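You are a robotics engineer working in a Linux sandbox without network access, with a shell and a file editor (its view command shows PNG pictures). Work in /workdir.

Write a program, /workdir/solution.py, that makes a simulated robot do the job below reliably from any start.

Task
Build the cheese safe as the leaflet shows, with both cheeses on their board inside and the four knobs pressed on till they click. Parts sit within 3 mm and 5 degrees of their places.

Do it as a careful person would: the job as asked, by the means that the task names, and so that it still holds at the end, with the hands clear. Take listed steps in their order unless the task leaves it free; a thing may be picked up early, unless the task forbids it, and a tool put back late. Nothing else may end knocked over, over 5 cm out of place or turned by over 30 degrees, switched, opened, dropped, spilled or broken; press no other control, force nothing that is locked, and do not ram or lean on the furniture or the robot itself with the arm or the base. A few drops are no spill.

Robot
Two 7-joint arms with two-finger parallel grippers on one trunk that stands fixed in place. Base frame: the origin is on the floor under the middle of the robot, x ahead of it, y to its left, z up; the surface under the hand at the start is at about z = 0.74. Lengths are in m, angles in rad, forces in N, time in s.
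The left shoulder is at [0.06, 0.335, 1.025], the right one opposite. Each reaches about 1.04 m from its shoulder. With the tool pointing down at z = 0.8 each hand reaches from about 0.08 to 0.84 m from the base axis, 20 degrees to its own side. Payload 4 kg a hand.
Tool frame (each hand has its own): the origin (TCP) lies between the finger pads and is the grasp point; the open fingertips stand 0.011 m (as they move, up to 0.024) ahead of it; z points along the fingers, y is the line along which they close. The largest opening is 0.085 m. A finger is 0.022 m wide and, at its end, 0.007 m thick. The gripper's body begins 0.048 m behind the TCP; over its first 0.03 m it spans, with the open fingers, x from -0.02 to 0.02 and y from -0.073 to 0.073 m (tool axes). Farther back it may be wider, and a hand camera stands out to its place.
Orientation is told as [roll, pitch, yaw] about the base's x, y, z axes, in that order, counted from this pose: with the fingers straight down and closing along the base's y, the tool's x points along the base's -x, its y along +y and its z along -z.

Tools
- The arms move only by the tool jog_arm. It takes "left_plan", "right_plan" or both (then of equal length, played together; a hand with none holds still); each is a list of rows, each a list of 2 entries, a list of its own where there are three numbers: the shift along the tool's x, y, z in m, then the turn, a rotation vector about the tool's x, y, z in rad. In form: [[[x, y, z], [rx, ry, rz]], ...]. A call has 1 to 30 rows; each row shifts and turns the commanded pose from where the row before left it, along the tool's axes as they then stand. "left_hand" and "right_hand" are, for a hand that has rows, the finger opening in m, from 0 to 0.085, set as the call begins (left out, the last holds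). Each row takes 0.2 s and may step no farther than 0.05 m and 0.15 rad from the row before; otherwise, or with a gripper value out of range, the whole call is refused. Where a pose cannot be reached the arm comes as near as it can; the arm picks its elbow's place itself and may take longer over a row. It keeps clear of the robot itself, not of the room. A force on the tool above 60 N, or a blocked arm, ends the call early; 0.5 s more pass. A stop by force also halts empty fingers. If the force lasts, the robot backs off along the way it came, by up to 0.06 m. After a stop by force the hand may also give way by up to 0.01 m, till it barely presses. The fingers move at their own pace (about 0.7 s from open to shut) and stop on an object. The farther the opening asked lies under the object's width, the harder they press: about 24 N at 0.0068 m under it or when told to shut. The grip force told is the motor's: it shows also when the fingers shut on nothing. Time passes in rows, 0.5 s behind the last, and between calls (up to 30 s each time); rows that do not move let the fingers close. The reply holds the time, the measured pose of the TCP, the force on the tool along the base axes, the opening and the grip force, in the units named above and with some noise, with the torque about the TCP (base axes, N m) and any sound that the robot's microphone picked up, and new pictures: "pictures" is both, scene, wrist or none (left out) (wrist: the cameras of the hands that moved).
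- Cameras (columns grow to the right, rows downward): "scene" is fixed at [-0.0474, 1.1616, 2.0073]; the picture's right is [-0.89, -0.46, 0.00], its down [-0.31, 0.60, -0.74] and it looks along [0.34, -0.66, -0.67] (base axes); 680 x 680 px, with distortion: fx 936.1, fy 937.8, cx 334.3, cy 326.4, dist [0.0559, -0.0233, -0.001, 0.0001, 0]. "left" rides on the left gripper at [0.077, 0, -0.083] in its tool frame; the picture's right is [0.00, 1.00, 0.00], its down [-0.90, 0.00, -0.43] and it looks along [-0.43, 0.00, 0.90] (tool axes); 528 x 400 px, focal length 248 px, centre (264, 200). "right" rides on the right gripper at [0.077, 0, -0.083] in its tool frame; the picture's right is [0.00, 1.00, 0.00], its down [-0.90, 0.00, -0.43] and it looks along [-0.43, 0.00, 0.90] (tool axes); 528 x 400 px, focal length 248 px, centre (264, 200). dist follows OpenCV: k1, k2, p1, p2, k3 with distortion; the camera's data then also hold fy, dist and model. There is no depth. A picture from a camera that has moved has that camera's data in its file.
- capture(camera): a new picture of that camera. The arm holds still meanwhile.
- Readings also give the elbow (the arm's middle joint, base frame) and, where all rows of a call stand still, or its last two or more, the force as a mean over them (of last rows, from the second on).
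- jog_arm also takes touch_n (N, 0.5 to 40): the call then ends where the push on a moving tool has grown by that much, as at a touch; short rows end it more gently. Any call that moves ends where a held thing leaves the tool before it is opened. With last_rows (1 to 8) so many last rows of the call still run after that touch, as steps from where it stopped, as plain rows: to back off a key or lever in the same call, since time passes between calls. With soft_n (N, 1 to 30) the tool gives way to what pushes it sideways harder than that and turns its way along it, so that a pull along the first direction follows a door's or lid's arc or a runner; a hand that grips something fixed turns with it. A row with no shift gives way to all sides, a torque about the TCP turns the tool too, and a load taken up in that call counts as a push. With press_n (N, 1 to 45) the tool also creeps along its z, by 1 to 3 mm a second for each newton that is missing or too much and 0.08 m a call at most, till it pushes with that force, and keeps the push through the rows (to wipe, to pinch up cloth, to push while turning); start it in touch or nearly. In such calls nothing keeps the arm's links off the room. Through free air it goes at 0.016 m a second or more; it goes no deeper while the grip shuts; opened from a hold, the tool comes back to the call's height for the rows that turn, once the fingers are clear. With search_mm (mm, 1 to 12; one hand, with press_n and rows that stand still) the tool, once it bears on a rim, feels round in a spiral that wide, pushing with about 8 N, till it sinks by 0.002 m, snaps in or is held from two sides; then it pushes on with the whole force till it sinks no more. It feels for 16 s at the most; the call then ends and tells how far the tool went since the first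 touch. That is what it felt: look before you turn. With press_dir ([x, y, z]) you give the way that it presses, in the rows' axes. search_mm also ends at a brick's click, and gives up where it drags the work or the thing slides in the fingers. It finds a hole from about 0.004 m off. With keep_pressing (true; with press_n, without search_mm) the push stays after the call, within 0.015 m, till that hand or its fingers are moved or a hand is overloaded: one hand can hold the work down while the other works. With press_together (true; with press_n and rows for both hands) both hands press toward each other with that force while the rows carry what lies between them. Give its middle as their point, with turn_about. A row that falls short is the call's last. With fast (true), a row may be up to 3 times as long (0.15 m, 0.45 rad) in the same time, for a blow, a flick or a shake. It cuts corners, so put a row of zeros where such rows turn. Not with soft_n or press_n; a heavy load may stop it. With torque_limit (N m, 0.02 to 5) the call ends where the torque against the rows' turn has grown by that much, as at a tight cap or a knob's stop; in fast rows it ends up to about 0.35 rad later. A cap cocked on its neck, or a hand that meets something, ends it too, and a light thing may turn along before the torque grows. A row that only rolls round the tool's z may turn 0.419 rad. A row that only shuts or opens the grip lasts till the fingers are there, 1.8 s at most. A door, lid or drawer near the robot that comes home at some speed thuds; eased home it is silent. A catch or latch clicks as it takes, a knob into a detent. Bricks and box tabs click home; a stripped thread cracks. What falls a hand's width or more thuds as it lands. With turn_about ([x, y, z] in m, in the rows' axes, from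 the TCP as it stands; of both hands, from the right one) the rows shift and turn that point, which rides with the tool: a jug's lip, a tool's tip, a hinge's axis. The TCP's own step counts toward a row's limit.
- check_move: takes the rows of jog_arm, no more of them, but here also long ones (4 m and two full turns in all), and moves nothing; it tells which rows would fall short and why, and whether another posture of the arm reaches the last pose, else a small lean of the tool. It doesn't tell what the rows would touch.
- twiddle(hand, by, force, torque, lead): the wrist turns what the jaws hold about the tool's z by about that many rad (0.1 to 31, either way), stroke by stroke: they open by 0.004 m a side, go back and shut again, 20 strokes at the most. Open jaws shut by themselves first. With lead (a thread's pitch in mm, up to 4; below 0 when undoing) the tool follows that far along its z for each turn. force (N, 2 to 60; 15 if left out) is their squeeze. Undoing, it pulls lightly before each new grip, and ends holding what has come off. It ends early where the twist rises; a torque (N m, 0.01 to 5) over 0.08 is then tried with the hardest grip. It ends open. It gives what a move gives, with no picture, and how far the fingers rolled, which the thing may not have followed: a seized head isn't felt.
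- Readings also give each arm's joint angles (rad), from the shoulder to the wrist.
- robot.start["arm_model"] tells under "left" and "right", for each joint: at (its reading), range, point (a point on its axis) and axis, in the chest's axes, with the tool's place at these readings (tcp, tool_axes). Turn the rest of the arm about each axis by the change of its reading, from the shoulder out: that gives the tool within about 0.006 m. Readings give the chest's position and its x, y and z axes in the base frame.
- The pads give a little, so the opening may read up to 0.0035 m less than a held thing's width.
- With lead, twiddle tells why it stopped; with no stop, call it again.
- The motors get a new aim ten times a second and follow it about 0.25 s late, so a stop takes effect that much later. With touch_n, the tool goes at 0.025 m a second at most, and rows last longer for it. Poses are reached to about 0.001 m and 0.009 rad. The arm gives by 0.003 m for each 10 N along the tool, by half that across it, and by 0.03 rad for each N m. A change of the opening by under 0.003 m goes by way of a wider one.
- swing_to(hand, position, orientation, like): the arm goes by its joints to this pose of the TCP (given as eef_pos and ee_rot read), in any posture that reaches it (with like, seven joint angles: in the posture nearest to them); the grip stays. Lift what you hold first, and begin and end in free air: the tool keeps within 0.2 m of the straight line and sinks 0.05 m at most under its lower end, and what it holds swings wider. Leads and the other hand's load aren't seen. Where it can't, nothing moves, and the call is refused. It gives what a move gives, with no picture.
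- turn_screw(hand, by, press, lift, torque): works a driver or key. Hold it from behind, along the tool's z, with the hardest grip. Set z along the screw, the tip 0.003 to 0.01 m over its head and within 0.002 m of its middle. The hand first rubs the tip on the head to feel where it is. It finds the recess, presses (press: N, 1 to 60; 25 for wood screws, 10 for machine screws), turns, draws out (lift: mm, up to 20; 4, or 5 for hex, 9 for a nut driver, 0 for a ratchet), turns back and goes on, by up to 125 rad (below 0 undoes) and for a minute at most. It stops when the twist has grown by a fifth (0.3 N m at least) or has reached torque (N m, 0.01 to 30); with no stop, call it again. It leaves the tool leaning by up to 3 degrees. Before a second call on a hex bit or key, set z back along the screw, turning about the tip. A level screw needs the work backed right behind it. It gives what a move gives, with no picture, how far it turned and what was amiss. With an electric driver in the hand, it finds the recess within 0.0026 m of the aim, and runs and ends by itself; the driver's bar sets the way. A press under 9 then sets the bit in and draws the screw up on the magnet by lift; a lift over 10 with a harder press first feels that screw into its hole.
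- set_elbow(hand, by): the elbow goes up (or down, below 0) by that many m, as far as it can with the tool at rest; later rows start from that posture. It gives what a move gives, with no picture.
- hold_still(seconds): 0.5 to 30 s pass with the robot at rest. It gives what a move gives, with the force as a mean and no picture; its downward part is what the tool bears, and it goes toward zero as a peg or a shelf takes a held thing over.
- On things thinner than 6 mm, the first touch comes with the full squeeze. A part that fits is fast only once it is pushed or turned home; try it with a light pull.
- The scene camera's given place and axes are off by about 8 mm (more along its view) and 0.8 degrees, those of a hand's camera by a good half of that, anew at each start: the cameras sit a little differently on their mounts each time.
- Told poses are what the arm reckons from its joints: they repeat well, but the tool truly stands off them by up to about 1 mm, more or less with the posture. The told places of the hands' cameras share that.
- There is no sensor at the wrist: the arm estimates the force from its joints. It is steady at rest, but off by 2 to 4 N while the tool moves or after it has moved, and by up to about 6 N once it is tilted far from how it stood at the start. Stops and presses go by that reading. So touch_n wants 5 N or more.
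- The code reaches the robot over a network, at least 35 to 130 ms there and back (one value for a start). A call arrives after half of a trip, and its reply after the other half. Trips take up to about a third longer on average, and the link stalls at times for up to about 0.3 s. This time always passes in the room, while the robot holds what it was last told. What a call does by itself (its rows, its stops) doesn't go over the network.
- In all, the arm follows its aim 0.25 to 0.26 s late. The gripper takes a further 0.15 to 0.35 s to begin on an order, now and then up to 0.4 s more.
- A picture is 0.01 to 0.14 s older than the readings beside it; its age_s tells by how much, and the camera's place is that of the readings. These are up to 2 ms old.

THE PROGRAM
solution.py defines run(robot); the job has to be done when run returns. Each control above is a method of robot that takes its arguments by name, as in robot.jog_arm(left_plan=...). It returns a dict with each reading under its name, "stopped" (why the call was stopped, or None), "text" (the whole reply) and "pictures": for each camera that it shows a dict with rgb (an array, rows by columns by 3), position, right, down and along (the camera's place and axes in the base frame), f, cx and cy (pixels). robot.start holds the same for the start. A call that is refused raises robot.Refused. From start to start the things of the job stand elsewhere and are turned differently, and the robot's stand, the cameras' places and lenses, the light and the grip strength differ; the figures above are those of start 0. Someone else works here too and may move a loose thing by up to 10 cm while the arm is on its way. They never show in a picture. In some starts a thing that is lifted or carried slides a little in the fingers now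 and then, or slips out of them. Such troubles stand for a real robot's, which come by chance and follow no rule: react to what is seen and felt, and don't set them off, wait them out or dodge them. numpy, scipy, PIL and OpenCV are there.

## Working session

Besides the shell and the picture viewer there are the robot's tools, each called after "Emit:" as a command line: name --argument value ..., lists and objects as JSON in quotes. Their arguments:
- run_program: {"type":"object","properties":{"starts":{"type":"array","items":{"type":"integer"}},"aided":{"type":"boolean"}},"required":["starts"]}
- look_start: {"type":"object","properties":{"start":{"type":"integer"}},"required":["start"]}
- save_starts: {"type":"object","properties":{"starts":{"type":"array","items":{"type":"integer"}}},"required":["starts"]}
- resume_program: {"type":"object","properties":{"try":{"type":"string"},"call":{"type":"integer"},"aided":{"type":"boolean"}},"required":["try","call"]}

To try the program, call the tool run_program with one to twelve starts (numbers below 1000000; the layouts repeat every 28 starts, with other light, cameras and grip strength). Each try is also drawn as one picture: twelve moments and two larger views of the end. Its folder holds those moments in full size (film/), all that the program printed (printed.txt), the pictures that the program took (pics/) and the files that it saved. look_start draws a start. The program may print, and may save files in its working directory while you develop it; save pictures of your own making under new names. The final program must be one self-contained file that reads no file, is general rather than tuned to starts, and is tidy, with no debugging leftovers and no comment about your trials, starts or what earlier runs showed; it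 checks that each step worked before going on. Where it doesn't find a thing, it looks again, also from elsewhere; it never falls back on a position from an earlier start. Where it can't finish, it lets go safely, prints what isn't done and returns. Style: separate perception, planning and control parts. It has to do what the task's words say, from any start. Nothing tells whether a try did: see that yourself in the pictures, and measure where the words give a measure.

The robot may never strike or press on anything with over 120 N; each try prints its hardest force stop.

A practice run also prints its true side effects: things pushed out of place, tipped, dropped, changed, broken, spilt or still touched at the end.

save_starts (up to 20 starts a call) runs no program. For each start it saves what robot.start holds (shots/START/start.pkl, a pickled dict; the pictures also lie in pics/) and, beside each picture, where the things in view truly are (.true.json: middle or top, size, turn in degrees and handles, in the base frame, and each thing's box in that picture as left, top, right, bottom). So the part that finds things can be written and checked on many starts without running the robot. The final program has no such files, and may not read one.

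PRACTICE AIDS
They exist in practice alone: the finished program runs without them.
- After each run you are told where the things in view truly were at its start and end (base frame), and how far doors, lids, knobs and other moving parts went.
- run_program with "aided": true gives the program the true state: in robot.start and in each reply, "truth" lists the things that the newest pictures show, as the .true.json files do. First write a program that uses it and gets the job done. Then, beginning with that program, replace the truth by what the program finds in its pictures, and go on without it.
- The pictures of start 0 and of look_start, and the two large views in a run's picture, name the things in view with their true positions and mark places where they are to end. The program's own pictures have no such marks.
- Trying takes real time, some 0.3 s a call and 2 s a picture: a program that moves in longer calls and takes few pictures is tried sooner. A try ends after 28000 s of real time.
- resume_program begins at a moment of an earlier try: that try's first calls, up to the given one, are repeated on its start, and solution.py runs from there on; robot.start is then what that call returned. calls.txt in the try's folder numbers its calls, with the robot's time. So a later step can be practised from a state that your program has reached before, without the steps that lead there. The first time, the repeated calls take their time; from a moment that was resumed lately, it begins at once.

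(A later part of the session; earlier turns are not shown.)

```bash
cd /workdir/dev; cat k1.py; cat k2.py; cat ins.sh; cat trace.py
```

```text
# offline: the whole job on a kinematic fake robot, with random drops; perception is told the truth
from p1 import *
import lib, traceback
G=lib.__dict__
class Refused(Exception): pass
class Fake:
    Refused=Refused
    def __init__(s,layout):
        s.start=dict(pickle.load(open(f'/workdir/shots/{layout}/start.pkl','rb')));s.start['pictures']={}
        s.L={k:A(s.start,k).linkage for k in('left','right')};s.q={k:np.array(s.start[k+'_joint angles']) for k in s.L}
        s.aim={k:s.L[k].forward(s.q[k])[0] for k in s.L};s.w={k:.085 for k in s.L};s.notes=[];s.job=None;s.calls=0
    def reply(s,stopped=None):
        o={'stopped':stopped}
        for k,L in s.L.items():
            T=L.forward(s.q[k])[0];o.update({k+'_eef_pos':T[:3,3],k+'_ee_rot':Rotation.from_matrix(T[:3,:3]@Arm.DOWN).as_euler('xyz'),k+'_joint angles':s.q[k],k+'_force':[0,0,0],k+'_width':s.w[k],k+'_finger_force':0})
        return o
    def check(s,k,T,what):
        J=s.job;B=J.bench;load=J.load;skip=[load and load.thing,getattr(J,'target',None)]
        pts=np.vstack([t.skin for t in B.things if t not in skip]);boxes=hand_boxes(round(s.w[k],3))
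        if box_distance(boxes,apply(inverse(T),pts),2*MM)<-1.5*MM:
            t=min((t for t in B.things if t not in skip),key=lambda t:box_distance(boxes,apply(inverse(T),t.skin)));s.note(f'HIT {what} {t.name}')
        if apply(T,np.vstack([box_corners(b) for b in boxes]))[:,2].min()<B.height-2*MM: s.note('HIT table') if 'panel' not in getattr(J,'target').name else 0
    def note(s,t):
        if t not in s.notes[-3:]: s.notes.append(t)
    def jog_arm(s,**kw):
        s.calls+=1;k='left' if 'left_plan' in kw else 'right';L=s.L[k]
        if k+'_hand' in kw: s.w[k]=kw[k+'_hand'] or getattr(s.job,'width',0)
        for i,(d,r) in enumerate(kw[k+'_plan']):
            assert np.linalg.norm(d)<=.05 and np.linalg.norm(r)<=.15
            s.aim[k]=s.aim[k]@pose(d,turn(r));q=L.solve(s.aim[k],s.q[k])
            if q is None or np.any((q<L.low)|(q>L.high)):
                q=L.posture(s.aim[k]) if q is not None and abs(q[6])<L.high[6] else None
                if q is None: s.note('SHORT');s.aim[k]=L.forward(s.q[k])[0];return s.reply()
            s.q[k]=q
            if np.any(d) or np.any(r): s.check(k,s.aim[k],'jog')
        return s.reply()
    def swing_to(s,hand,position,orientation,like):
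        s.calls+=1;L=s.L[hand];old=s.q[hand];s.q[hand]=np.array(like);s.aim[hand]=L.forward(s.q[hand])[0];s.check(hand,s.aim[hand],'swing');return s.reply()
    def hold_still(s,**kw): return s.reply()
ok=lambda *a,**k:Fit(np.eye(4),.9,100,True)
Bench.track=Bench.track_held=Bench.discord=ok;Bench.track_guide=Bench.face_grooves=Bench.face_top=lambda *a:None
class NoView: told=np.eye(4)
Arm.view=NoView();Arm.holds=lambda s,w:True;Arm.grip_gently=lambda s,w:s.shut()
def review(s,views,d=0):
    for t in s.things: t.astray=False
    return []
Bench.review=review
def lower(s,plan): s.arm.follow(shifted(s.arm.aim,-s.still_up(plan.seat)*Z));s.arm.sounds.append('snap')
Handler.lower=lower
_reach=Handler.reach
def reach(s,pick):
    s.target=pick.thing;s.width=pick.grip.width;_reach(s,pick)
Handler.reach=reach
_rescue=Planner.rescue
def rescue(s,arms,thing,seat):
    was=thing.pose;plan=_rescue(s,arms,thing,seat)
    if thing.shape is CHEESE and not np.allclose(was,thing.pose): G['print']('RELABEL')
    elif plan and os.environ.get('V'): G['print'](f'p{np.arctan2(plan.grip.pads[2,0],-plan.grip.pads[2,2])/DEG:.0f}>t{tilt_of(plan.seat.goal)/DEG:.0f} c{plan.cost:.1f}')
    return plan
Planner.rescue=rescue
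def lying(thing,rng):
    n=thing.name;yaw=turn(rng.uniform(0,6.3)*Z)
    tilt={'post':90,'short panel':90,'long panel':90,'knob':rng.choice([83,83,83,0]),'cheese':rng.choice([106,180])}.get(n,0)
    return yaw@turn(tilt*DEG*X)@turn((rng.integers(4)*np.pi/2 if n=='post' else 0)*Z)
def drop(J,thing,spot,rng):
    B=J.bench
    for i in range(300):
        R=lying(thing,rng);at=spot[:2]+rng.normal(size=2)*(.02+i*4e-4);P=pose((*at,0),R)@pose(-thing.shape.centre);P=shifted(P,(B.height-apply(P,thing.shape.skin)[:,2].min())*Z)
        pts=apply(P,thing.shape.skin)
        if B.margin(at)>.04 and all(box_distance(t.shape.boxes,apply(inverse(t.pose),pts))>MM and box_distance(thing.shape.boxes,apply(inverse(P),t.skin))>MM for t in B.things if t is not thing):
            thing.pose=P;thing.fallen=tilt_of(P)>.2;thing.holder=None;return
def trial(layout,seed,names,rate=1):
    rng=np.random.default_rng(seed);R=Fake(layout);J=R.job=Builder(R);B=bench_of(layout);J.bench=J.planner.bench=B
    if len(B.named('knob'))<4:
        k=Thing('knob',KNOB,np.eye(4));B.things.append(k)
        while True:
            drop(J,k,np.array([.55,0.]),rng)
            if not k.fallen: break
    J.seats=leaflet_seats(B.named('base')[0]);results=[]
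    G['print']=lambda *a:R.note(' '.join(map(str,a)))
    for seat in J.seats:
        R.notes=[];t0=time.time();steps=[];saved=[(t,t.pose.copy(),t.holder) for t in B.things]
        try:
            if seat is J.seats[1]: J.bring_nearer(seat.carrier)
            plan=J.choose(seat);saved=[(t,t.pose.copy(),t.holder) for t in B.things];th=plan.thing;dropped=seat.name in names and rng.random()<rate
            if dropped:
                u=rng.random();drop(J,th,th.centre*(1-u)+seat.goal[:3,3]*u,rng);where=f'{th.centre[:2].round(2)} yaw {np.degrees(np.arctan2(th.pose[1,2],th.pose[0,2])):.0f} t{tilt_of(th.pose)/DEG:.0f}';keep=[(t.name,t.pose.copy()) for t in B.things]
                J.look_round(th,th.centre)
            if dropped or not names:
                others=[t for t in J.loose_parts(seat.name) if t is not th];J.loose_parts=lambda name,f=Builder.loose_parts:[t for t in f(J,name) if not dropped or t not in others]
                for _ in range(5):
                    try: J.fill(seat);steps.append('+')
                    except Mishap as m: steps.append(str(m));J.load=None;review(B,[]);J.take_stock()
                    if seat.done or 'can be brought' in steps[-1]: break
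                del J.loose_parts
                if not seat.done or R.notes or os.environ.get('V'): print(layout,seed,seat.name,where if dropped else '','OK' if seat.done else 'FAIL',steps,R.notes,f'{time.time()-t0:.0f}s',flush=True)
                if not seat.done and dropped: pickle.dump((layout,keep,[t.holder and B.things.index(t.holder) for t in B.things],B.things.index(th),J.seats.index(seat),B.outline),open(f'/tmp/fail/{layout}_{seed}_{J.seats.index(seat)}.pkl','wb'))
                results.append((seat.name,seat.done,len(steps)))
        except Exception: print(layout,seed,seat.name,traceback.format_exc()[-700:]);return results
        if not seat.done:
            for t,p,h in saved: t.pose,t.holder=p,h
            th.pose,th.holder,th.fallen,seat.part,seat.done=seat.goal,seat.carrier,False,th,True
    return results
if __name__=='__main__':
    names=[n for n in sys.argv[1].split(',') if n];out=[]
    for s in map(int,sys.argv[3:]): out+=trial(s,int(sys.argv[2])*100+s,names)
    for n in PARTS:
        r=[x for x in out if x[0]==n]
        if r: print(n,sum(x[1] for x in r),'/',len(r),'steps',np.bincount([x[2] for x in r if x[1]]))
# top views of the saved failures, and a retry of their planning
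from p1 import *
def load(f):
    layout,keep,hold,i,k,outline=pickle.load(open(f,'rb'));B=Bench();B.outline=outline;B.things=unpack(keep)
    for t,h in zip(B.things,hold): t.holder=None if h is None else B.things[h]
    th=B.things[i];th.holder=None;th.fallen=bool(tilt_of(th.pose)>.2);seats=leaflet_seats(B.named('base')[0])
    st=pickle.load(open(f'/workdir/shots/{layout}/start.pkl','rb'));return B,th,min(seats,key=lambda s:0) if 0 else seats[k],[A(st,'left'),A(st,'right')]
def top(B,th,label,half=.16,px=240):
    im=np.full((px,px,3),235,np.uint8);uv=lambda p:np.c_[(th.centre[1]-p[:,1])/half+1,(th.centre[0]-p[:,0])/half+1]*px/2
    cv2.polylines(im,[uv(B.outline).astype(np.int32)],True,(200,0,0))
    for t in sorted(B.things,key=lambda t:t.skin[:,2].max()):
        for _,c in t.shape.clouds:
            p=apply(t.pose,c);g=int(np.clip(190-(p[:,2].max()-.74)*1100,0,255));cv2.fillConvexPoly(im,cv2.convexHull(uv(p).astype(np.int32)),(255,0,0) if t is th else (g,g,g))
    a=uv(np.array([th.centre,th.centre+.03*th.pose[:3,2]])).astype(int);cv2.line(im,tuple(a[0]),tuple(a[1]),(0,0,255),1)
    cv2.putText(im,label,(2,12),0,.4,(0,100,0));return cv2.copyMakeBorder(im,1,1,1,1,0)
if __name__=='__main__':
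    ims=[]
    for f in sorted(glob.glob('/tmp/fail/*.pkl')):
        B,th,seat,arms=load(f);P=Planner(B);t0=time.time();plan=P.rescue(arms,th,seat);name=os.path.basename(f)[:-4]
        poke=None if plan else P.poke(arms,th)
        print(name,th.name,plan and f'{plan.cost:.1f}',poke and (poke[1].round(2),round(poke[0].cost,1)),f'{time.time()-t0:.0f}s',end=' | ',flush=True)
        if not (plan or poke):
            n=[len(P.picks(a,th,HANDLING[th.name].rescues)) for a in arms];ims.append(top(B,th,f'{name} {th.centre[:2].round(2)} {n}'))
    print(len(ims),'of',len(glob.glob('/tmp/fail/*.pkl')),'left')
    if not ims: sys.exit()
    ims=ims[:24];ims+=[ims[0]*0]*(-len(ims)%6);cv2.imwrite('a.png',np.vstack([np.hstack(ims[i:i+6]) for i in range(0,len(ims),6)])[...,::-1])
#!/bin/bash
# compact summary of insertions in runs
for d in "$@"; do echo "== $d"; python3 - "$d" <<'P'
import sys,re
out=[]
for l in open(f'/workdir/runs/{sys.argv[1]}/notes.txt'):
    l=l.rstrip()
    if l.startswith('PLAN'): w=l.split();out.append('\n'+w[1][:2]+' '+w[-5][0]+w[-3]+':')
    elif l.startswith('INSERT'):
        t=' '+re.sub(r'\s+',' ',l[l.index('['):])
        if out[-1]!=t: out.append(t)
    elif l.startswith('MISHAP'): out.append(' !'+l[7:70].replace('; looking again','').replace('; trying again','.'))
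    elif l.startswith(('VIA','FOUND','FAULT')): out.append(' {'+re.sub(r'\s+',' ',l)+'}')
    else:
        m=re.search(r'F\[.*, (.*?)\] w',l)
        if 'ch_mm' in l: out.append(' S')
        if 'heard' in l: out.append(' <'+re.search(r"heard: ([^']*)",l).group(1)+'>'+l.split()[0])
print(''.join(out).replace('\n',' | '))
P
done


# ---- dev only: logging and replay ----
from collections import Counter
import pickle as _pickle, os as _os, time as _time, traceback as _traceback
_NOTES = []; _FITS = []; _STATE = {'n': 0}
class _Trace:
    def __init__(s, robot, replay=None, upto=0):
        s._r = robot; s.Refused = robot.Refused; s.log = []; s.pre = []
        s.start = robot.start
        if replay:
            import sys; sys.path.insert(0, '/workdir/dev')
            from util import load_log
            old = load_log(replay); s.start = old[0][2]; s.pre = [e for e in old[1:] if e[3] <= upto]
        s.n = 0; s.log.append(('start', {}, s._slim(s.start), 0))
    def _slim(s, o):
        if not isinstance(o, dict): return o
        o = dict(o)
        if o.get('pictures'):
            o['pictures'] = {k: {**{a: b for a, b in p.items() if a != 'rgb'}, 'png': cv2.imencode('.png', p['rgb'])[1]} for k, p in o['pictures'].items()}
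        return o
    def __getattr__(s, name):
        def call(**kw):
            s.n += 1; _STATE['n'] = s.n
            if s.pre:
                e = s.pre.pop(0); assert e[0] == name, (e[0], name, s.n); o = e[2]
                if isinstance(o, str): s.log.append((name, kw, o, s.n)); raise s.Refused(o)
            else:
                try: o = getattr(s._r, name)(**kw)
                except s.Refused as error:
                    s.log.append((name, kw, str(error), s.n)); _NOTES.append(f'{s.n} REFUSED {error}'); raise
            s.log.append((name, kw, s._slim(o), s.n))
            side = kw.get('hand') or ('left' if 'left_plan' in kw else 'right')
            extra = {k: v for k, v in kw.items() if not k.endswith('_plan') and k not in ('hand', 'position', 'orientation', 'like', 'press_dir')}
            known = ('time', 'left_', 'right_', 'chest ', 'picture', 'left joints', 'right joints', 'stopped')
            text = [l for l in o['text'].split('\n') if l and not l.startswith(known)]
            _NOTES.append(f"{s.n} {name[:3]} {side[0]} t{o['time']:.0f} r{len(kw.get(side + '_plan', ()))} p{o[side + '_eef_pos']} F{o[side + '_force']} w{o[side + '_width']} g{o[side + '_finger_force']} q3 {o[side + '_joint angles'][2]:.2f} "
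                          + ' '.join(f'{k[-5:]}={v:.4g}' if not isinstance(v, str) else v for k, v in extra.items()) + f" {(o['stopped'] or '').replace('the force on the tool changed by as much as was asked', 'TOUCH').split('; the commanded')[0]} {text or ''}")
            if o.get('truth'): _STATE['truth'] = o['truth']
            if o.get('truth') and o.get('pictures') and o[side + '_finger_force'] > 1 and _STATE.get('held'):
                T = pose(o[side + '_eef_pos'], Rotation.from_euler('xyz', o[side + '_ee_rot']).as_matrix() @ np.diag([-1., 1, -1]))
                th = _STATE['held']; c = apply(T @ inverse(th.grip.tool), th.thing.shape.centre)
                tr = o['truth']; tr = tr['things'] if isinstance(tr, dict) else tr
                m = [t for t in tr if th.thing.name.split()[-1] in t['name'].split()[-1:]]
                if m:
                    t = min(m, key=lambda t: np.linalg.norm(t['centre'] - c))
                    _NOTES.append(f"     TRUE {(T[:3, :3].T @ (t['centre'] - c) * 1e3).round()} tilt {t['tilt']}")
            return o
        return call
_fit = fit
def fit(things, views, others, frame, slack):
    f = _fit(things, views, others, frame, slack)
    if _STATE['n'] >= 19 and not _STATE.get('quiet'):
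        pack = lambda ts: [(t.name, t.pose.copy()) for t in ts]
        if not any(slack is s for s in (SLID, SUNK, PIVOTED)):
            _FITS.append(dict(n=views[-1].n, ns=[v.n for v in views], things=pack(things), others=pack(others), frame=frame.copy(), slack=slack, change=f.change, support=f.support, mount=views[-1].camera.mount, told=views[-1].told))
            local = inverse(frame) @ f.change @ frame
            _NOTES.append(f"     fit {things[0].name}+{len(things) - 1} v{len(views)} {f.support:.2f}/{f.samples} d{(local[:3, 3] * 1e3).round(1)} r{(turn_vector(local[:3, :3]) * 1e3).round()}")
    return f
def _wrap(cls, name):
    def deco(g):
        old = getattr(cls, name); setattr(cls, name, lambda s, *a, **k: g(old, s, *a, **k))
    return deco
@_wrap(View, '__init__')
def _(old, s, *a): old(s, *a); s.n = _STATE['n']
_print = print
def print(*a):
    _NOTES.append("MISHAP " + " ".join(map(str, a))); _print(_STATE["n"], *a)
def _grip(p): return f"{p.arm.side} pitch {np.arcsin(np.clip(p.grip.pads[2, 0], -1, 1)) / DEG:.0f} cost {p.cost:.2f}h{p.grip.pads[2, 3] * 1e3:.0f}"
@_wrap(Handler, 'bring')
def _(old, s, plan):
    _NOTES.append(f"PLAN {plan.thing.name} {_grip(plan)}")
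    if plan.giver or plan.seat not in s.seats: _NOTES.append(f"VIA {plan.seat.carrier and plan.seat.carrier.name} {plan.seat.goal[:3, 3].round(3)} tilt {tilt_of(plan.seat.goal):.1f}" + (f" giver {_grip(plan.giver)} pinch {plan.giver.grip.outward} at {plan.meeting[:3, 3].round(2)}" if plan.giver else ""))
    return old(s, plan)
@_wrap(Handler, 'poke')
def _(old, s, pick, shift): _NOTES.append(f"VIA poke {pick.thing.name} {pick.arm.side} {shift.round(3)}"); return old(s, pick, shift)
@_wrap(Handler, 'slide')
def _(old, s, carrier, shift): _NOTES.append(f"VIA slide {carrier.name} {shift.round(3)}"); return old(s, carrier, shift)
@_wrap(Handler, 'gripped')
def _(old, s, pick): _STATE['held'] = pick; return old(s, pick)
@_wrap(Handler, 'see_load')
def _(old, s):
    old(s); e = s.load.hold @ s.load.grip.pads; e = inverse(pads_in_tool(s.load.grip.width)) @ e
    _NOTES.append(f"     HOLD d{(e[:3, 3] / MM).round(1)} r{(turn_vector(e[:3, :3]) * 1e3).round()}")
@_wrap(Handler, 'lower')
def _(old, s, plan):
    old(s, plan); seat = plan.seat; s.carry(); _NOTES.append(f"INSERT {seat.name} off {((s.load.thing.centre - apply(seat.goal, s.load.thing.shape.centre)) / MM).round(1)}")
@_wrap(Bench, 'review')
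def _(old, s, views, *a):
    _FITS.append(dict(n=-1, ns=[v.n for v in views], bench=[(t.name, t.pose.copy(), t.holder and s.things.index(t.holder), t.fallen, t.astray, [(h and s.things.index(h), p) for h, p in t.haunts]) for t in s.things], outline=s.outline, height=s.height, mounts=[v.camera.mount for v in views], balance=[v.camera.balance for v in views]))
    _STATE['quiet'] = True; r = old(s, views, *a); _STATE['quiet'] = False; return r
@_wrap(Bench, 'recover')
def _(old, s, part, views):
    r = old(s, part, views); _NOTES.append(f"FOUND {part.name} {r} {part.centre.round(3)} tilt {tilt_of(part.pose) / DEG:.0f} fallen {part.fallen} holder {part.holder and part.holder.name}"); return r
# fault injection: _FAULTS maps "name count" to "drop" or "slide"
_COUNT = Counter()
@_wrap(Handler, 'take')
def _(old, s, pick):
    _COUNT[pick.thing.name] += 1; _STATE['fault'] = _FAULTS.get(f"{pick.thing.name} {_COUNT[pick.thing.name]}"); return old(s, pick)
@_wrap(Arm, 'shut')
def _(old, s):
    if _STATE.get('fault') != 'slide': return old(s)
    _STATE['fault'] = None; aim = s.aim; rng = np.random.default_rng(int(s.tool[0, 3] * 1e4))
    up, a = rng.uniform(6, 17) * MM, rng.uniform(-0.15, 0.15); _NOTES.append(f"FAULT slide {up / MM:.0f} {a:.2f}")
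    s.follow(turned(shifted(aim, up * Z), a * aim[:3, 1], aim[:3, 3])); old(s); s.tool = aim
@_wrap(Worker, 'move')
def _(old, s, *path, **k):
    if not (s.load and _STATE.get('fault') == 'drop' and len(path) > 4): return old(s, *path, **k)
    _STATE['fault'] = None; rng = np.random.default_rng(int(s.arm.tool[0, 3] * 1e4)); cut = int(rng.uniform(0.05, 0.9) * len(path)); _NOTES.append(f"FAULT drop at {cut}/{len(path)}")
    s.arm.follow(*path[:cut + 1], pace=k.get('pace'), rest=0); s.arm.follow(*path[cut + 1:cut + 5], opening=s.load.grip.width + 0.02, pace=k.get('pace'), rest=1); s.arm.squeeze = 0; s.carry()
@_wrap(Bench, 'face_grooves')
def _(old, s, post, views):
    was = post.pose; old(s, post, views)
    if _FAULTS.get('twist') and post is s.named('post')[0] and post.holder and post.holder.shape is POST_RACK and not _STATE.get('twisted'):
        _STATE.setdefault('q', 1 + int(post.pose[0, 3] * 1e4) % 3); post.pose = post.pose @ upright(yaw=_STATE['q'] * np.pi / 2)
    elif post is s.named('post')[0] and post.holder and post.holder.shape is BASE: _STATE['twisted'] = True
    if not np.allclose(was, post.pose): _NOTES.append(f"VIA grooves {yaw_of(inverse(was) @ post.pose) / DEG:.0f} v{len(views)}")
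_run = run
def run(robot):
    resume = ()
    if _RESUME:
        import sys; sys.path.insert(0, '/workdir/dev')
        from util import load_log
        def off(r):
            o = [e[2] for e in load_log(r[0]) if e[3] == r[1]][0]
            return sum(np.abs(np.subtract(o[k], robot.start[k])).sum() for k in ('left_joint angles', 'right_joint angles'))
        resume = min(_RESUME, key=off)
    t = _Trace(robot, *resume)
    if 'random' in _FAULTS:
        rng = np.random.default_rng(int(t.start['pictures']['left']['rgb'].sum())); drops, slides, *part = _FAULTS['random']
        keys = ['board 1', 'cheese 1', 'cheese 2', 'post 1', 'post 2', 'post 3', 'post 4', 'short panel 1', 'short panel 2', 'long panel 1', 'long panel 2', 'roof 1', 'knob 1', 'knob 2', 'knob 3', 'knob 4']
        for i, k in enumerate(rng.permutation(keys[slice(*part) if part else slice(None)])[:drops + slides]): _FAULTS[str(k)] = 'drop' if i < drops else 'slide'
        _NOTES.append(f'FAULTS {_FAULTS}')
    _STATE['t'] = t; t0 = _time.time(); c0 = _time.process_time()
    try: _run(t)
    except Exception: print(_traceback.format_exc()[-900:])
    finally:
        _pickle.dump(t.log, open('log.pkl', 'wb')); _pickle.dump(_FITS, open('fits.pkl', 'wb'))
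        open('notes.txt', 'w').write('\n'.join(_NOTES) + '\n')
        print('calls', t.n, 'real %.0f cpu %.0f' % (_time.time() - t0, _time.process_time() - c0))
```

```bash
cd /workdir/dev; cat src/20_shapes.py; sed -n 1,93p src/40_linkage.py
```

```text
# ======================================================================================
# The things (their measures are in mm)
# ======================================================================================

def span(x, y, z):
    """A box as rows of its lowest and highest corner; a single number stands for a centred width."""
    return np.array([(-side / 2, side / 2) if np.isscalar(side) else sorted(side) for side in (x, y, z)]).T


def rectangle(length, width, x=0.0, y=0.0):
    return np.array([(-1, -1), (1, -1), (1, 1), (-1, 1)]) * (length / 2, width / 2) + (x, y)


def line(start, end):
    """Samples along an edge, as rows of point and direction."""
    start, end = np.asarray(start, float), np.asarray(end, float)
    length = np.linalg.norm(end - start)
    count = int(np.clip(round(length / 5), 3, 20))
    inset = min(1.5 / length, 0.25)
    share = inset + (1 - 2 * inset) * (np.arange(count) + 0.5) / count
    return np.c_[start + share[:, None] * (end - start), np.tile((end - start) / length, (count, 1))]


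def loop(corners):
    return np.vstack([line(a, b) for a, b in zip(corners, np.roll(corners, -1, axis=0))])


def level(polygon, z):
    return loop(np.c_[polygon, np.full(len(polygon), z)])


def prism(polygon, bottom, top):
    uprights = [line((*corner, bottom), (*corner, top)) for corner in polygon]
    return np.vstack([level(polygon, bottom), level(polygon, top), *uprights])


def ring(x, y, z, radius, count=16):
    angle = np.arange(count) * 2 * np.pi / count
    cos, sin = np.cos(angle), np.sin(angle)
    return np.c_[x + radius * cos, y + radius * sin, np.full(count, z), -sin, cos, np.zeros(count)]


def arc(r, z, width, height, start, end):
    """Profile rows (r, z, outward normal) along an ellipse; the angles are those of the normal, in degrees."""
    angle = np.arange(start, end + 0.1, 0.5) * DEG
    cos, sin = np.cos(angle), np.sin(angle)
    scale = np.maximum(np.hypot(width * cos, height * sin), 1e-9)
    return np.c_[r + width ** 2 * cos / scale, z + height ** 2 * sin / scale, cos, sin]


def wall(r, bottom, top):
    return np.array([(r, z, 1, 0) for z in np.arange(bottom + 1, top - 0.5, 1.0)])


class Shape:
    """How a thing is built: boxes of a material each, sharp edges, and a turned part with its profile.

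    The skin is a cloud of points all over it, and each solid has a cloud of its own, told with its material.
    The paint is a few points that show the first material.
    A reversible thing is much the same when it is upside down; a slender one doesn't stand by itself.
    """

    def __init__(self, solids=(), edges=(), lathe=None, symmetry=2, reversible=False, skin=None, paint=None):
        self.squares, self.symmetry, self.reversible = len(solids), symmetry, reversible
        self.profile, self.hoops = np.empty((0, 4)), np.empty((0, 3))
        if lathe:
            r, z = np.vstack(lathe[1:]).T[:2]
            solids = [*solids, (lathe[0], span(2 * r.max(), 2 * r.max(), (z.min(), z.max())))]
            self.profile = np.vstack(lathe[1:]) * (MM, MM, 1, 1)
            self.hoops = np.vstack([ring(0, 0, *at, 12)[:, :3] for at in zip(z[::45], r[::45])]) * MM
        self.materials = [material for material, _ in solids]
        self.boxes = np.array([box for _, box in solids]) * MM
        self.edges = np.vstack([np.empty((0, 6)), *edges]) * (MM, MM, MM, 1, 1, 1)
        surface = np.vstack([box_points(self.boxes[:self.squares], 11 * MM), self.hoops])
        self.skin = surface if skin is None else skin * MM
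        self.clouds = [(None, self.skin)] if skin is not None else [
            (material, box_points(box[None], 20 * MM) if index < self.squares else self.hoops)
            for index, (material, box) in enumerate(zip(self.materials, self.boxes))]
        self.centre = (self.boxes[:, 0].min(axis=0) + self.boxes[:, 1].max(axis=0)) / 2
        self.size = self.boxes[:, 1].max(axis=0) - self.boxes[:, 0].min(axis=0)
        self.slender = self.size[2] > 3 * self.size.min()
        self.radii = np.sqrt(np.sum(self.size ** 2) - self.size ** 2) / 2
        main = box_points(self.boxes[:1], self.size.max() / 5) if self.squares else self.hoops[::3]
        self.paint = 0.9 * main + 0.1 * main.mean(axis=0) if paint is None else paint * MM
        self.flip = turned(np.eye(4), np.pi * X, self.boxes[0].mean(axis=0) if paint is None else self.centre)

    def outline(self, eye):
        """The edge samples that the thing itself doesn't hide from the point eye."""
        edges, rim = self.edges, self.rim(eye)
        return np.vstack([edges[~blocked(self.boxes, edges[:, :3], eye, -0.2 * MM)],
                          rim[~blocked(self.boxes[:self.squares], rim[:, :3], eye, -0.2 * MM)]])

    def rim(self, eye):
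        """Samples along the line where the turned part meets its background, about 2 mm apart."""
        r, z, out, up = self.profile.T
        cosine = (r * out + up * (z - eye[2])) / (out * max(np.hypot(*eye[:2]), 0.1 * np.abs(eye[2])) + 1e-12)
        grazed = np.abs(cosine) < 1
        spread = np.arccos(cosine[grazed])
        angle = np.arctan2(eye[1], eye[0]) + np.r_[spread, -spread]
        r, z, out, up = np.tile(self.profile[grazed], (2, 1)).T
        points = np.c_[r * np.cos(angle), r * np.sin(angle), z]
        normals = np.c_[out * np.cos(angle), out * np.sin(angle), up]
        kept = np.unique(np.round(points / (2 * MM)), axis=0, return_index=True)[1]
        points, normals, rays = points[kept], normals[kept], eye - points[kept]
        share = (self.profile[:, 1] - points[:, 2:]) / (rays[:, 2:] + 1e-9)
        passing = np.linalg.norm(points[:, None, :2] + share[..., None] * rays[:, None, :2], axis=2)
        return np.c_[points, unit(np.cross(normals, rays))][~(passing < self.profile[:, 0] - 0.3 * MM).any(axis=1)]


def post_shape():
    """A square post with a tenon below, a dowel on top and grooves in its +x and +y faces."""
    half, slot, floor = 10.9, 3.7, 5.0
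    section = [(-half, -half), (half, -half), (half, -slot), (floor, -slot), (floor, slot), (half, slot),
               (half, half), (slot, half), (slot, floor), (-slot, floor), (-slot, half), (-half, half)]
    uprights = [line((*corner, 16), (*corner, 106)) for corner in section if half in np.abs(corner)]
    shoulders = [line((*corner, 16), (*corner * inward, 16))
                 for corner in rectangle(2 * half, 2 * half) for inward in ((0.6, 1), (1, 0.6))]
    return Shape([("green", span(2 * half, 2 * half, (16, 106))), (None, span(13, 13, (0, 16)))],
                 [level(section, 106), prism(rectangle(13, 13), 0, 16), *uprights, *shoulders],
                 (None, wall(4.4, 106, 124), arc(2.4, 124, 2, 3, 0, 90)), symmetry=1)


def panel_shape(length):
    """A wooden frame round a gauze."""
    window = rectangle(length - 2 * RAIL, 88 - 2 * RAIL, 0, 44)
    rails = np.insert(rectangle(length - RAIL, 88 - RAIL, 0, 44), 1, 0, axis=1)
    return Shape([("light", span(length, 6, (76, 88))), (None, span(length, 6, (0, 76)))],
                 [prism(rectangle(length, 6), 0, 88), *[loop(np.insert(window, 1, y, axis=1)) for y in (-3, 3)]],
                 reversible=True, paint=loop(rails)[::2, :3])


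def leaflet_shape():
    """A sheet that leans back along x over a flat stand; it is found by where its white foot meets the table."""
    slope = np.array([np.cos(60 * DEG), 0, np.sin(60 * DEG)])
    sheet = [up * slope + side * Y for up, side in rectangle(297, 420, 148.5)]
    skin = [up * slope + side * Y for up in np.linspace(0, 297, 21) for side in np.linspace(-210, 210, 29)]
    skin += [185 * X + side * Y for side in np.linspace(-210, 210, 29)]
    return Shape([("white", span((0, 12), 420, (-1, 0))), ("table", span((-12, 0), 420, (-1, 0)))], [loop(sheet)],
                 symmetry=1, skin=np.array(skin))


CORNERS = rectangle(160, 112)
POST_HOLES = (-75, -25, 25, 75)
PANEL_SLOTS = {-60: "short panel", -20: "short panel", 20: "long panel", 60: "long panel"}
BASE_TOP, RACK_FLOOR, TENON, POST_TOP, RAIL, PLATE = 29, 8, 16, 106, 11, 9

BASE = Shape([("dark", span(206, 158, (0, BASE_TOP)))],
             [prism(rectangle(206, 158), 0, BASE_TOP), *[level(rectangle(15, 15, *at), BASE_TOP) for at in CORNERS]])
BOARD = Shape([("light", span(124, 72, (0, 8))), (None, span(14, 44, (8, 36)))], [prism(rectangle(124, 72), 0, 8)])
CHEESE = Shape(lathe=("white", arc(19.5, 12, 2.8, 12, -90, 0), arc(18.3, 12, 4, 17.7, 0, 90)),
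               symmetry=0, reversible=True)
CHEESE_ON_SIDE = turn(106 * DEG * X)
POST = post_shape()
ROOF = Shape([("green", span(200, 150, (0, PLATE)))],
             [prism(rectangle(200, 150), 0, PLATE), *[ring(*at, PLATE, 5.25) for at in CORNERS]],
             ("dark", arc(13.4, PLATE, 0.01, 0.01, -90, 0),
              arc(8, 34.5, 7.9, 7, -45, 0), arc(8, 34.5, 7.9, 7.5, 0, 90)))
KNOB = Shape(lathe=("dark", arc(9.3, 0, 0.01, 0.01, -90, 0), wall(9.3, 0, 12),
                    arc(0, 18.7, 11.4, 8, -45, 0), arc(0, 18.7, 11.4, 7.3, 0, 90)), symmetry=0)
POST_RACK = Shape([("grey", span(200, 48, (0, 24)))],
                  [prism(rectangle(200, 48), 0, 24), *[level(rectangle(15, 15, x), 24) for x in POST_HOLES]])
PANEL_RACK = Shape([("grey", span(174, 150, (0, 24)))], [prism(rectangle(174, 150), 0, 24)], symmetry=1)
LEAFLET = leaflet_shape()
PARTS = {"board": BOARD, "cheese": CHEESE, "post": POST, "short panel": panel_shape(100),
         "long panel": panel_shape(148), "roof": ROOF, "knob": KNOB}

FINGERTIP, FINGER_LINK = 24 * MM, 57 * MM


def fingertip(opening):
    """How far the fingertips stand ahead of the TCP."""
    return FINGERTIP - FINGER_LINK + np.sqrt(FINGER_LINK ** 2 - (opening / 2 - 6.4 * MM) ** 2)


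def finger_boxes(opening):
    """The fingers, their links and the palm, in the tool frame."""
    half, tip = opening / 2 / MM, fingertip(opening) / MM
    finger = [(22, (half, half + 8), (tip - 38, tip)), (15, (half, half + 12), (tip - 38, tip - 8)),
              (16, (half, half + 17), (tip - 46, tip - 36))]
    for share in (0, 0.2, 0.4):
        y, z = half + 8 - share * (half - 5), tip - 46 - share * (tip + 30)
        finger += [(36, (y - 5, y + 6), (z - 7, z + 5)), (18, (y, y + 22 + 55 * share), (z - 7, z + 3))]
    fingers = [span(x, np.multiply(y, side), z) for x, y, z in finger for side in (-1, 1)]
    return np.array([*fingers, span(44, 80, (-78, -55))]) * MM


@lru_cache(maxsize=64)
def hand_boxes(opening):
    """All the room that a hand takes up, with its camera and wrist."""
    body = [span(40, 146, (-78, -48)), span((-56, 45), 146, (-140, -78)), span((40, 100), 44, (-125, -66)),
            span(110, 110, (-370, -140))]
    return np.vstack([finger_boxes(opening), np.array(body) * MM])


@lru_cache(maxsize=64)
def hand_points(opening):
    return box_points(hand_boxes(opening), 15 * MM)


@dataclass(eq=False)
class Thing:
    """A thing stands on the table or in its holder, unless it has fallen; it is astray while its pose is in doubt.

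    Its haunts are the places where it may be then: each a holder with a pose on it, or None with a pose on the table.
    Its mirages are points where it seemed to be from afar, but wasn't to be seen from nearby.
    Its glimpses are the points that suited it best in earlier searches, each with the first view of that search.
    Its fumbles are the failed tries to take it up as it lies.
    """
    name: str
    shape: Shape
    pose: np.ndarray
    holder: "Thing" = None
    fallen: bool = False
    astray: bool = False
    haunts: tuple = ()
    mirages: tuple = ()
    glimpses: tuple = ()
    fumbles: int = 0

    @property
    def centre(self):
        return apply(self.pose, self.shape.centre)

    @property
    def skin(self):
        return apply(self.pose, self.shape.skin)

    @property
    def haunt(self):
        return self.holder, inverse(self.holder.pose) @ self.pose if self.holder else self.pose

    def distance(self, point):
        """How far a point is from the thing, up to 5 cm; below zero when it is inside."""
        x, y, z = apply(inverse(self.pose), point)
        solids = zip(np.split(self.shape.boxes, [self.shape.squares]), [(x, y, z), (np.hypot(x, y), 0, z)])
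        return min(box_distance(boxes, np.array([local])) for boxes, local in solids if len(boxes))

    def moved(self, change):
        return Thing(self.name, self.shape, change @ self.pose)

    @contextmanager
    def supposed(self, place):
        """Has the thing at another pose for a while."""
        real, self.pose = self.pose, place
        yield
        self.pose = real


def kit(height):
    """The things of the job as they rest at first, in groups that stand together, each round the z axis."""
    def single(name, shape):
        return [Thing(name, shape, upright(z=height))]

    posts, panels = single("post rack", POST_RACK), single("panel rack", PANEL_RACK)
    foot = height + RACK_FLOOR * MM
    posts += [Thing("post", POST, upright(x * MM, 0, foot), posts[0]) for x in POST_HOLES]
    panels += [Thing(name, PARTS[name], upright(0, y * MM, foot), panels[0]) for y, name in PANEL_SLOTS.items()]
    small = [single(name, PARTS[name]) for name in ["cheese"] * 2 + ["knob"] * 4]
    return [single("base", BASE), single("roof", ROOF), panels, single("board", BOARD), posts,
            single("leaflet", LEAFLET), *small]


# ======================================================================================
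# Planning
# ======================================================================================

class Linkage:
    """The joints of one arm: where they put the tool, and which angles reach a pose."""

    REACH = 0.726
    WRIST = 0.31
    BENT = np.array([0, 0.6, 0, 1.3, 0, 1.2, 0])
    ELBOW_UP = np.array([1, 1, 0, 1, 1, 1, 1])

    def __init__(self, model, chest):
        self.rest = np.array(model["at"])
        self.low, self.high = np.array(model["range"]).T
        self.points = apply(chest, model["point"])
        self.axes = unit(np.array(model["axis"]) @ chest[:3, :3].T)
        self.tool = chest @ pose(model["tcp"], turn(turn_vector(np.array(model["tool_axes"]).T)))
        self.shoulder = self.points[1]

    def chain(self, angles):
        """The tool's pose, and the axis and a point of each joint."""
        rotation, shift, axes, points = np.eye(3), np.zeros(3), [], []
        for axis, point, change in zip(self.axes, self.points, angles - self.rest):
            axes.append(rotation @ axis)
            points.append(rotation @ point + shift)
            rotation = rotation @ turn(axis * change)
            shift = points[-1] - rotation @ point
        return pose(shift, rotation) @ self.tool, np.array(axes), np.array(points)

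    def forward(self, angles):
        """The tool's pose and its Jacobian."""
        tool, axes, points = self.chain(angles)
        return tool, np.vstack([np.cross(axes, tool[:3, 3] - points).T, axes.T])

    def bones(self, angles):
        """Points along the arm, from the elbow to the back of the fingers."""
        tool, _, points = self.chain(angles)
        return np.vstack([np.linspace(points[3], points[5], 8), np.linspace(points[5], apply(tool, -0.06 * Z), 8)])

    def solve(self, target, angles, joints=np.ones(7)):
        """The angles nearest to the given ones that reach the target, or None."""
        for _ in range(40):
            tool, jacobian = self.forward(angles)
            error = np.r_[target[:3, 3] - tool[:3, 3], turn_vector(target[:3, :3] @ tool[:3, :3].T)]
            if np.abs(error).max() < 1e-3:
                return angles
            jacobian = jacobian * joints
            step = jacobian.T @ np.linalg.solve(jacobian @ jacobian.T + 1e-5 * np.eye(6), error)
            angles = angles + step * min(1, 0.5 / np.abs(step).max())
        return None

    def allows(self, angles):
        margin = np.array([0.1, 0.1, 0.1, 0.02, 0.1, 0.08, 0.15])
        return angles is not None and np.all((angles > self.low + margin) & (angles < self.high - margin))

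    def follows(self, path, angles):
        """Whether the joints stay in their ranges along a path."""
        for target in path:
            angles = self.solve(target, angles)
            if angles is None or np.any((angles < self.low + 0.015) | (angles > self.high - 0.015)):
                return False
        return True

    def posture(self, target):
        """The elbow-up angles that reach the target, or None."""
        if np.linalg.norm(self.stretch(target)) > self.REACH + 2 * MM:
            return None
        angles = self.BENT.copy()
        angles[0] = (self.bearing(target) - self.bearing(self.forward(angles)[0])) * self.axes[0, 2]
        tool, jacobian = self.forward(angles)
        angles[6] = wrapped(yaw_of(target @ inverse(tool))) * np.sign(jacobian[5, 6])
        angles = self.solve(target, angles, self.ELBOW_UP)
        return wrapped(angles) if angles is not None and self.allows(wrapped(angles)) else None

    def stretch(self, tool):
        """From the shoulder to the wrist."""
        return tool[..., :3, 3] - self.WRIST * tool[..., :3, 2] - self.shoulder

    def bearing(self, tool):
        stretch = self.stretch(tool)
        return np.arctan2(stretch[..., 1], stretch[..., 0])

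    def eased(self, tool):
        """The pose, leaned about its TCP as little as it takes to come within reach."""
        for _ in range(60):
            stretch = self.stretch(tool)
            if np.linalg.norm(stretch) <= self.REACH:
                break
            tool = turned(tool, unit(np.cross(tool[:3, 2], stretch)) * DEG, tool[:3, 3])
        return tool
```

```bash
cd /workdir/dev; cat src/50_control.py; grep -n "def stack" -A22 src/30_perception.py; grep -n "def family" -A6 src/30_perception.py; grep -n "def move" -A8 src/30_perception.py; grep -n "def lane" -A6 src/*.py; cat ed.py
```

```text
# ======================================================================================
# Control
# ======================================================================================

class Arm:
    """One arm: its readings, its camera, and the motions that it makes."""

    DOWN = np.diag([-1.0, 1, -1])

    def __init__(self, robot, side):
        start = robot.start
        self.robot, self.side, self.outward = robot, side, 1 if side == "left" else -1
        self.linkage = Linkage(start["arm_model"][side], pose(start["chest position"], np.array(start["chest axes"]).T))
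        self.camera, self.sounds = Camera(), []
        self.read(start)
        self.aim = self.tool

    def read(self, reply):
        own = {name.split("_", 1)[1]: value for name, value in reply.items() if name.startswith(self.side + "_")}
        self.tool = pose(own["eef_pos"], Rotation.from_euler("xyz", own["ee_rot"]).as_matrix() @ self.DOWN)
        self.angles, self.force = np.array(own["joint angles"]), np.array(own["force"])
        self.opening, self.squeeze = own["width"], own["finger_force"]
        self.stopped = reply.get("stopped")
        self.sounds += re.findall(r"\w+", str(reply.get("heard", "")))
        if picture := (reply.get("pictures") or {}).get(self.side):
            self.view = View(picture, self.camera, self.tool, self.opening)

    def call(self, name, **arguments):
        try:
            self.read(getattr(self.robot, name)(**arguments))
        except self.robot.Refused as refusal:
            raise Mishap(f"the {self.side} arm refused a move: {refusal}") from refusal

    def swing(self, target):
        """Goes by the joints to a pose in free air, elbow up."""
        angles = self.linkage.posture(target)
        if angles is None:
            raise Mishap(f"the {self.side} arm can't reach there")
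        self.sweep(target, angles)

    def sweep(self, target, angles, splits=2):
        """Goes to a pose in about that posture; where the way is refused, by way of its middle."""
        try:
            self.call("swing_to", hand=self.side, position=target[:3, 3].tolist(), like=angles.tolist(),
                      orientation=Rotation.from_matrix(target[:3, :3] @ self.DOWN).as_euler("xyz").tolist())
            self.aim = self.tool if self.stopped else target
        except Mishap:
            if not splits:
                raise
            self.unwind()
            midway = (self.angles + angles) / 2
            halfway = pose((self.tool + target)[:3, 3] / 2, self.linkage.forward(midway)[0][:3, :3])
            self.sweep(halfway, midway, splits - 1)
            self.sweep(target, angles, splits - 1)

    def unwind(self):
        """Turns the joints off the ends of their ranges, from where no swing can start."""
        angles = np.clip(self.angles, self.linkage.low + 0.3, self.linkage.high - 0.3)
        if np.abs(angles - self.angles).max() > 0.15:
            self.follow(self.linkage.forward(angles)[0])

    def follow(self, *path, opening=None, pace=0.045, rest=1, look=False, **options):
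        """Moves the tool along a path and rests for some rows; tells whether it came to the end."""
        poses = stepped([self.aim, *path], pace, 0.14)
        poses += [(poses or [self.aim])[-1]] * rest
        if opening is not None:
            options[self.side + "_hand"] = float(np.clip(opening, 0, 0.085))
        while poses:
            part, poses = poses[:30], poses[30:]
            steps = [inverse(a) @ b for a, b in zip([self.aim, *part], part)]
            rows = [[step[:3, 3].tolist(), turn_vector(step[:3, :3]).tolist()] for step in steps]
            options[self.side + "_plan"] = rows
            self.call("jog_arm", **options, **({"pictures": "wrist"} if look and not poses else {}))
            stopped, short = self.stopped, np.max(np.divide(gap(self.tool, part[-1]), (6 * MM, 0.04)))
            if stopped and "left the tool" in stopped:
                self.call("hold_still", seconds=0.8)
            self.aim = self.tool if stopped or short > 1 else part[-1]
            if stopped or short > 2.5:
                return False
            if poses and short > 1:
                poses = stepped([self.aim, poses[0]], pace, 0.14) + poses[1:]
        return True

    def look(self):
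        self.follow(look=True)
        return self.view

    def lift(self, height, **options):
        """Goes straight up, or down, leaning only where the reach calls for it."""
        path = stepped([self.aim, shifted(self.aim, height * Z)], 0.02, 1)
        return self.follow(*map(self.linkage.eased, path), **options)

    def holds(self, width):
        """Whether the fingers press on something of about that width."""
        return self.squeeze > 1 and abs(self.opening - width) < min(width / 2, 5 * MM)

    def corrected(self, target):
        """The aim that brings the tool to the target, if the arm stands off its aim as it does now."""
        return target @ inverse(self.tool) @ self.aim

    def shut(self):
        self.follow(opening=0, rest=6)

    def open(self, opening):
        self.follow(opening=opening, rest=5)

    def grip_gently(self, width):
        """Closes the fingers on a soft thing in small steps, till they just hold it."""
        for under in np.arange(1.5, 4.5, 0.3) * MM:
            self.follow(opening=width - under, rest=7)
            if self.squeeze > 2.5:
                return

    def press(self, force, *path, rest=10, **options):
        """Pushes straight down with that force, at rest or along a path."""
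        self.follow(*path, press_n=force, press_dir=(-Z @ self.aim[:3, :3]).tolist(), rest=rest, **options)
        self.aim = self.tool
518:    def stack(self, thing):
519-        """A thing's family, and what has fallen onto it."""
520-        family = self.family(thing)
521-        feet = {other: other.skin[other.skin[:, 2].argmin()] for other in self.besides(*family) if other.fallen}
522-        return family + [other for other, foot in feet.items() if foot[2] > self.height + 8 * MM
523-                         and any(member.distance(foot) < 5 * MM for member in family)]
524-
525-    def besides(self, *things):
526-        """The other things whose places are known."""
527-        return [other for other in self.things if other not in things and not other.astray]
528-
529-    def move(self, thing, change):
530-        for member in self.stack(thing):
531-            member.pose = change @ member.pose
532-
533-    def margin(self, point):
534-        """How far a point lies inside the table's outline."""
535-        return cv2.pointPolygonTest(self.outline, (float(point[0]), float(point[1])), True)
536-
537-    def places(self, group, views, known, area=AREA):
538-        """Where the colours suggest that a group of things stands, as it now rests: (score, move), the best first."""
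539-        leader = group[0]
540-        home = upright(*-leader.centre[:2])
514:    def family(self, thing):
515-        """A thing and all that it carries."""
516-        return [thing] + [member for other in self.things if other.holder is thing for member in self.family(other)]
517-
518-    def stack(self, thing):
519-        """A thing's family, and what has fallen onto it."""
520-        family = self.family(thing)
529:    def move(self, thing, change):
530-        for member in self.stack(thing):
531-            member.pose = change @ member.pose
532-
533-    def margin(self, point):
534-        """How far a point lies inside the table's outline."""
535-        return cv2.pointPolygonTest(self.outline, (float(point[0]), float(point[1])), True)
536-
537-    def places(self, group, views, known, area=AREA):
src/10_geometry.py:31:def lane(tool):
src/10_geometry.py-32-    """The steepest way up between the open fingers."""
src/10_geometry.py-33-    return unit(Z - tool[2, 1] * tool[:3, 1])
src/10_geometry.py-34-
src/10_geometry.py-35-
src/10_geometry.py-36-def twist(six):
src/10_geometry.py-37-    """The pose given by a shift and a rotation vector."""
P='45_planner.py';J='60_job.py';V='30_perception.py';C='50_control.py';S='20_shapes.py';G='10_geometry.py';K='40_linkage.py';H='00_head.py'
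def sub(f,a,b):
    f='/workdir/dev/src/'+f;s=open(f).read();assert s.count(a)==1,(f,a,s.count(a));open(f,'w').write(s.replace(a,b))
def redef(f,start,end,new):
    f='/workdir/dev/src/'+f;s=open(f).read();assert s.count(start)==1,(start,s.count(start));i=s.index(start);j=s.index(end,i+len(start)) if end else len(s);open(f,'w').write(s[:i]+new+s[j:])
```

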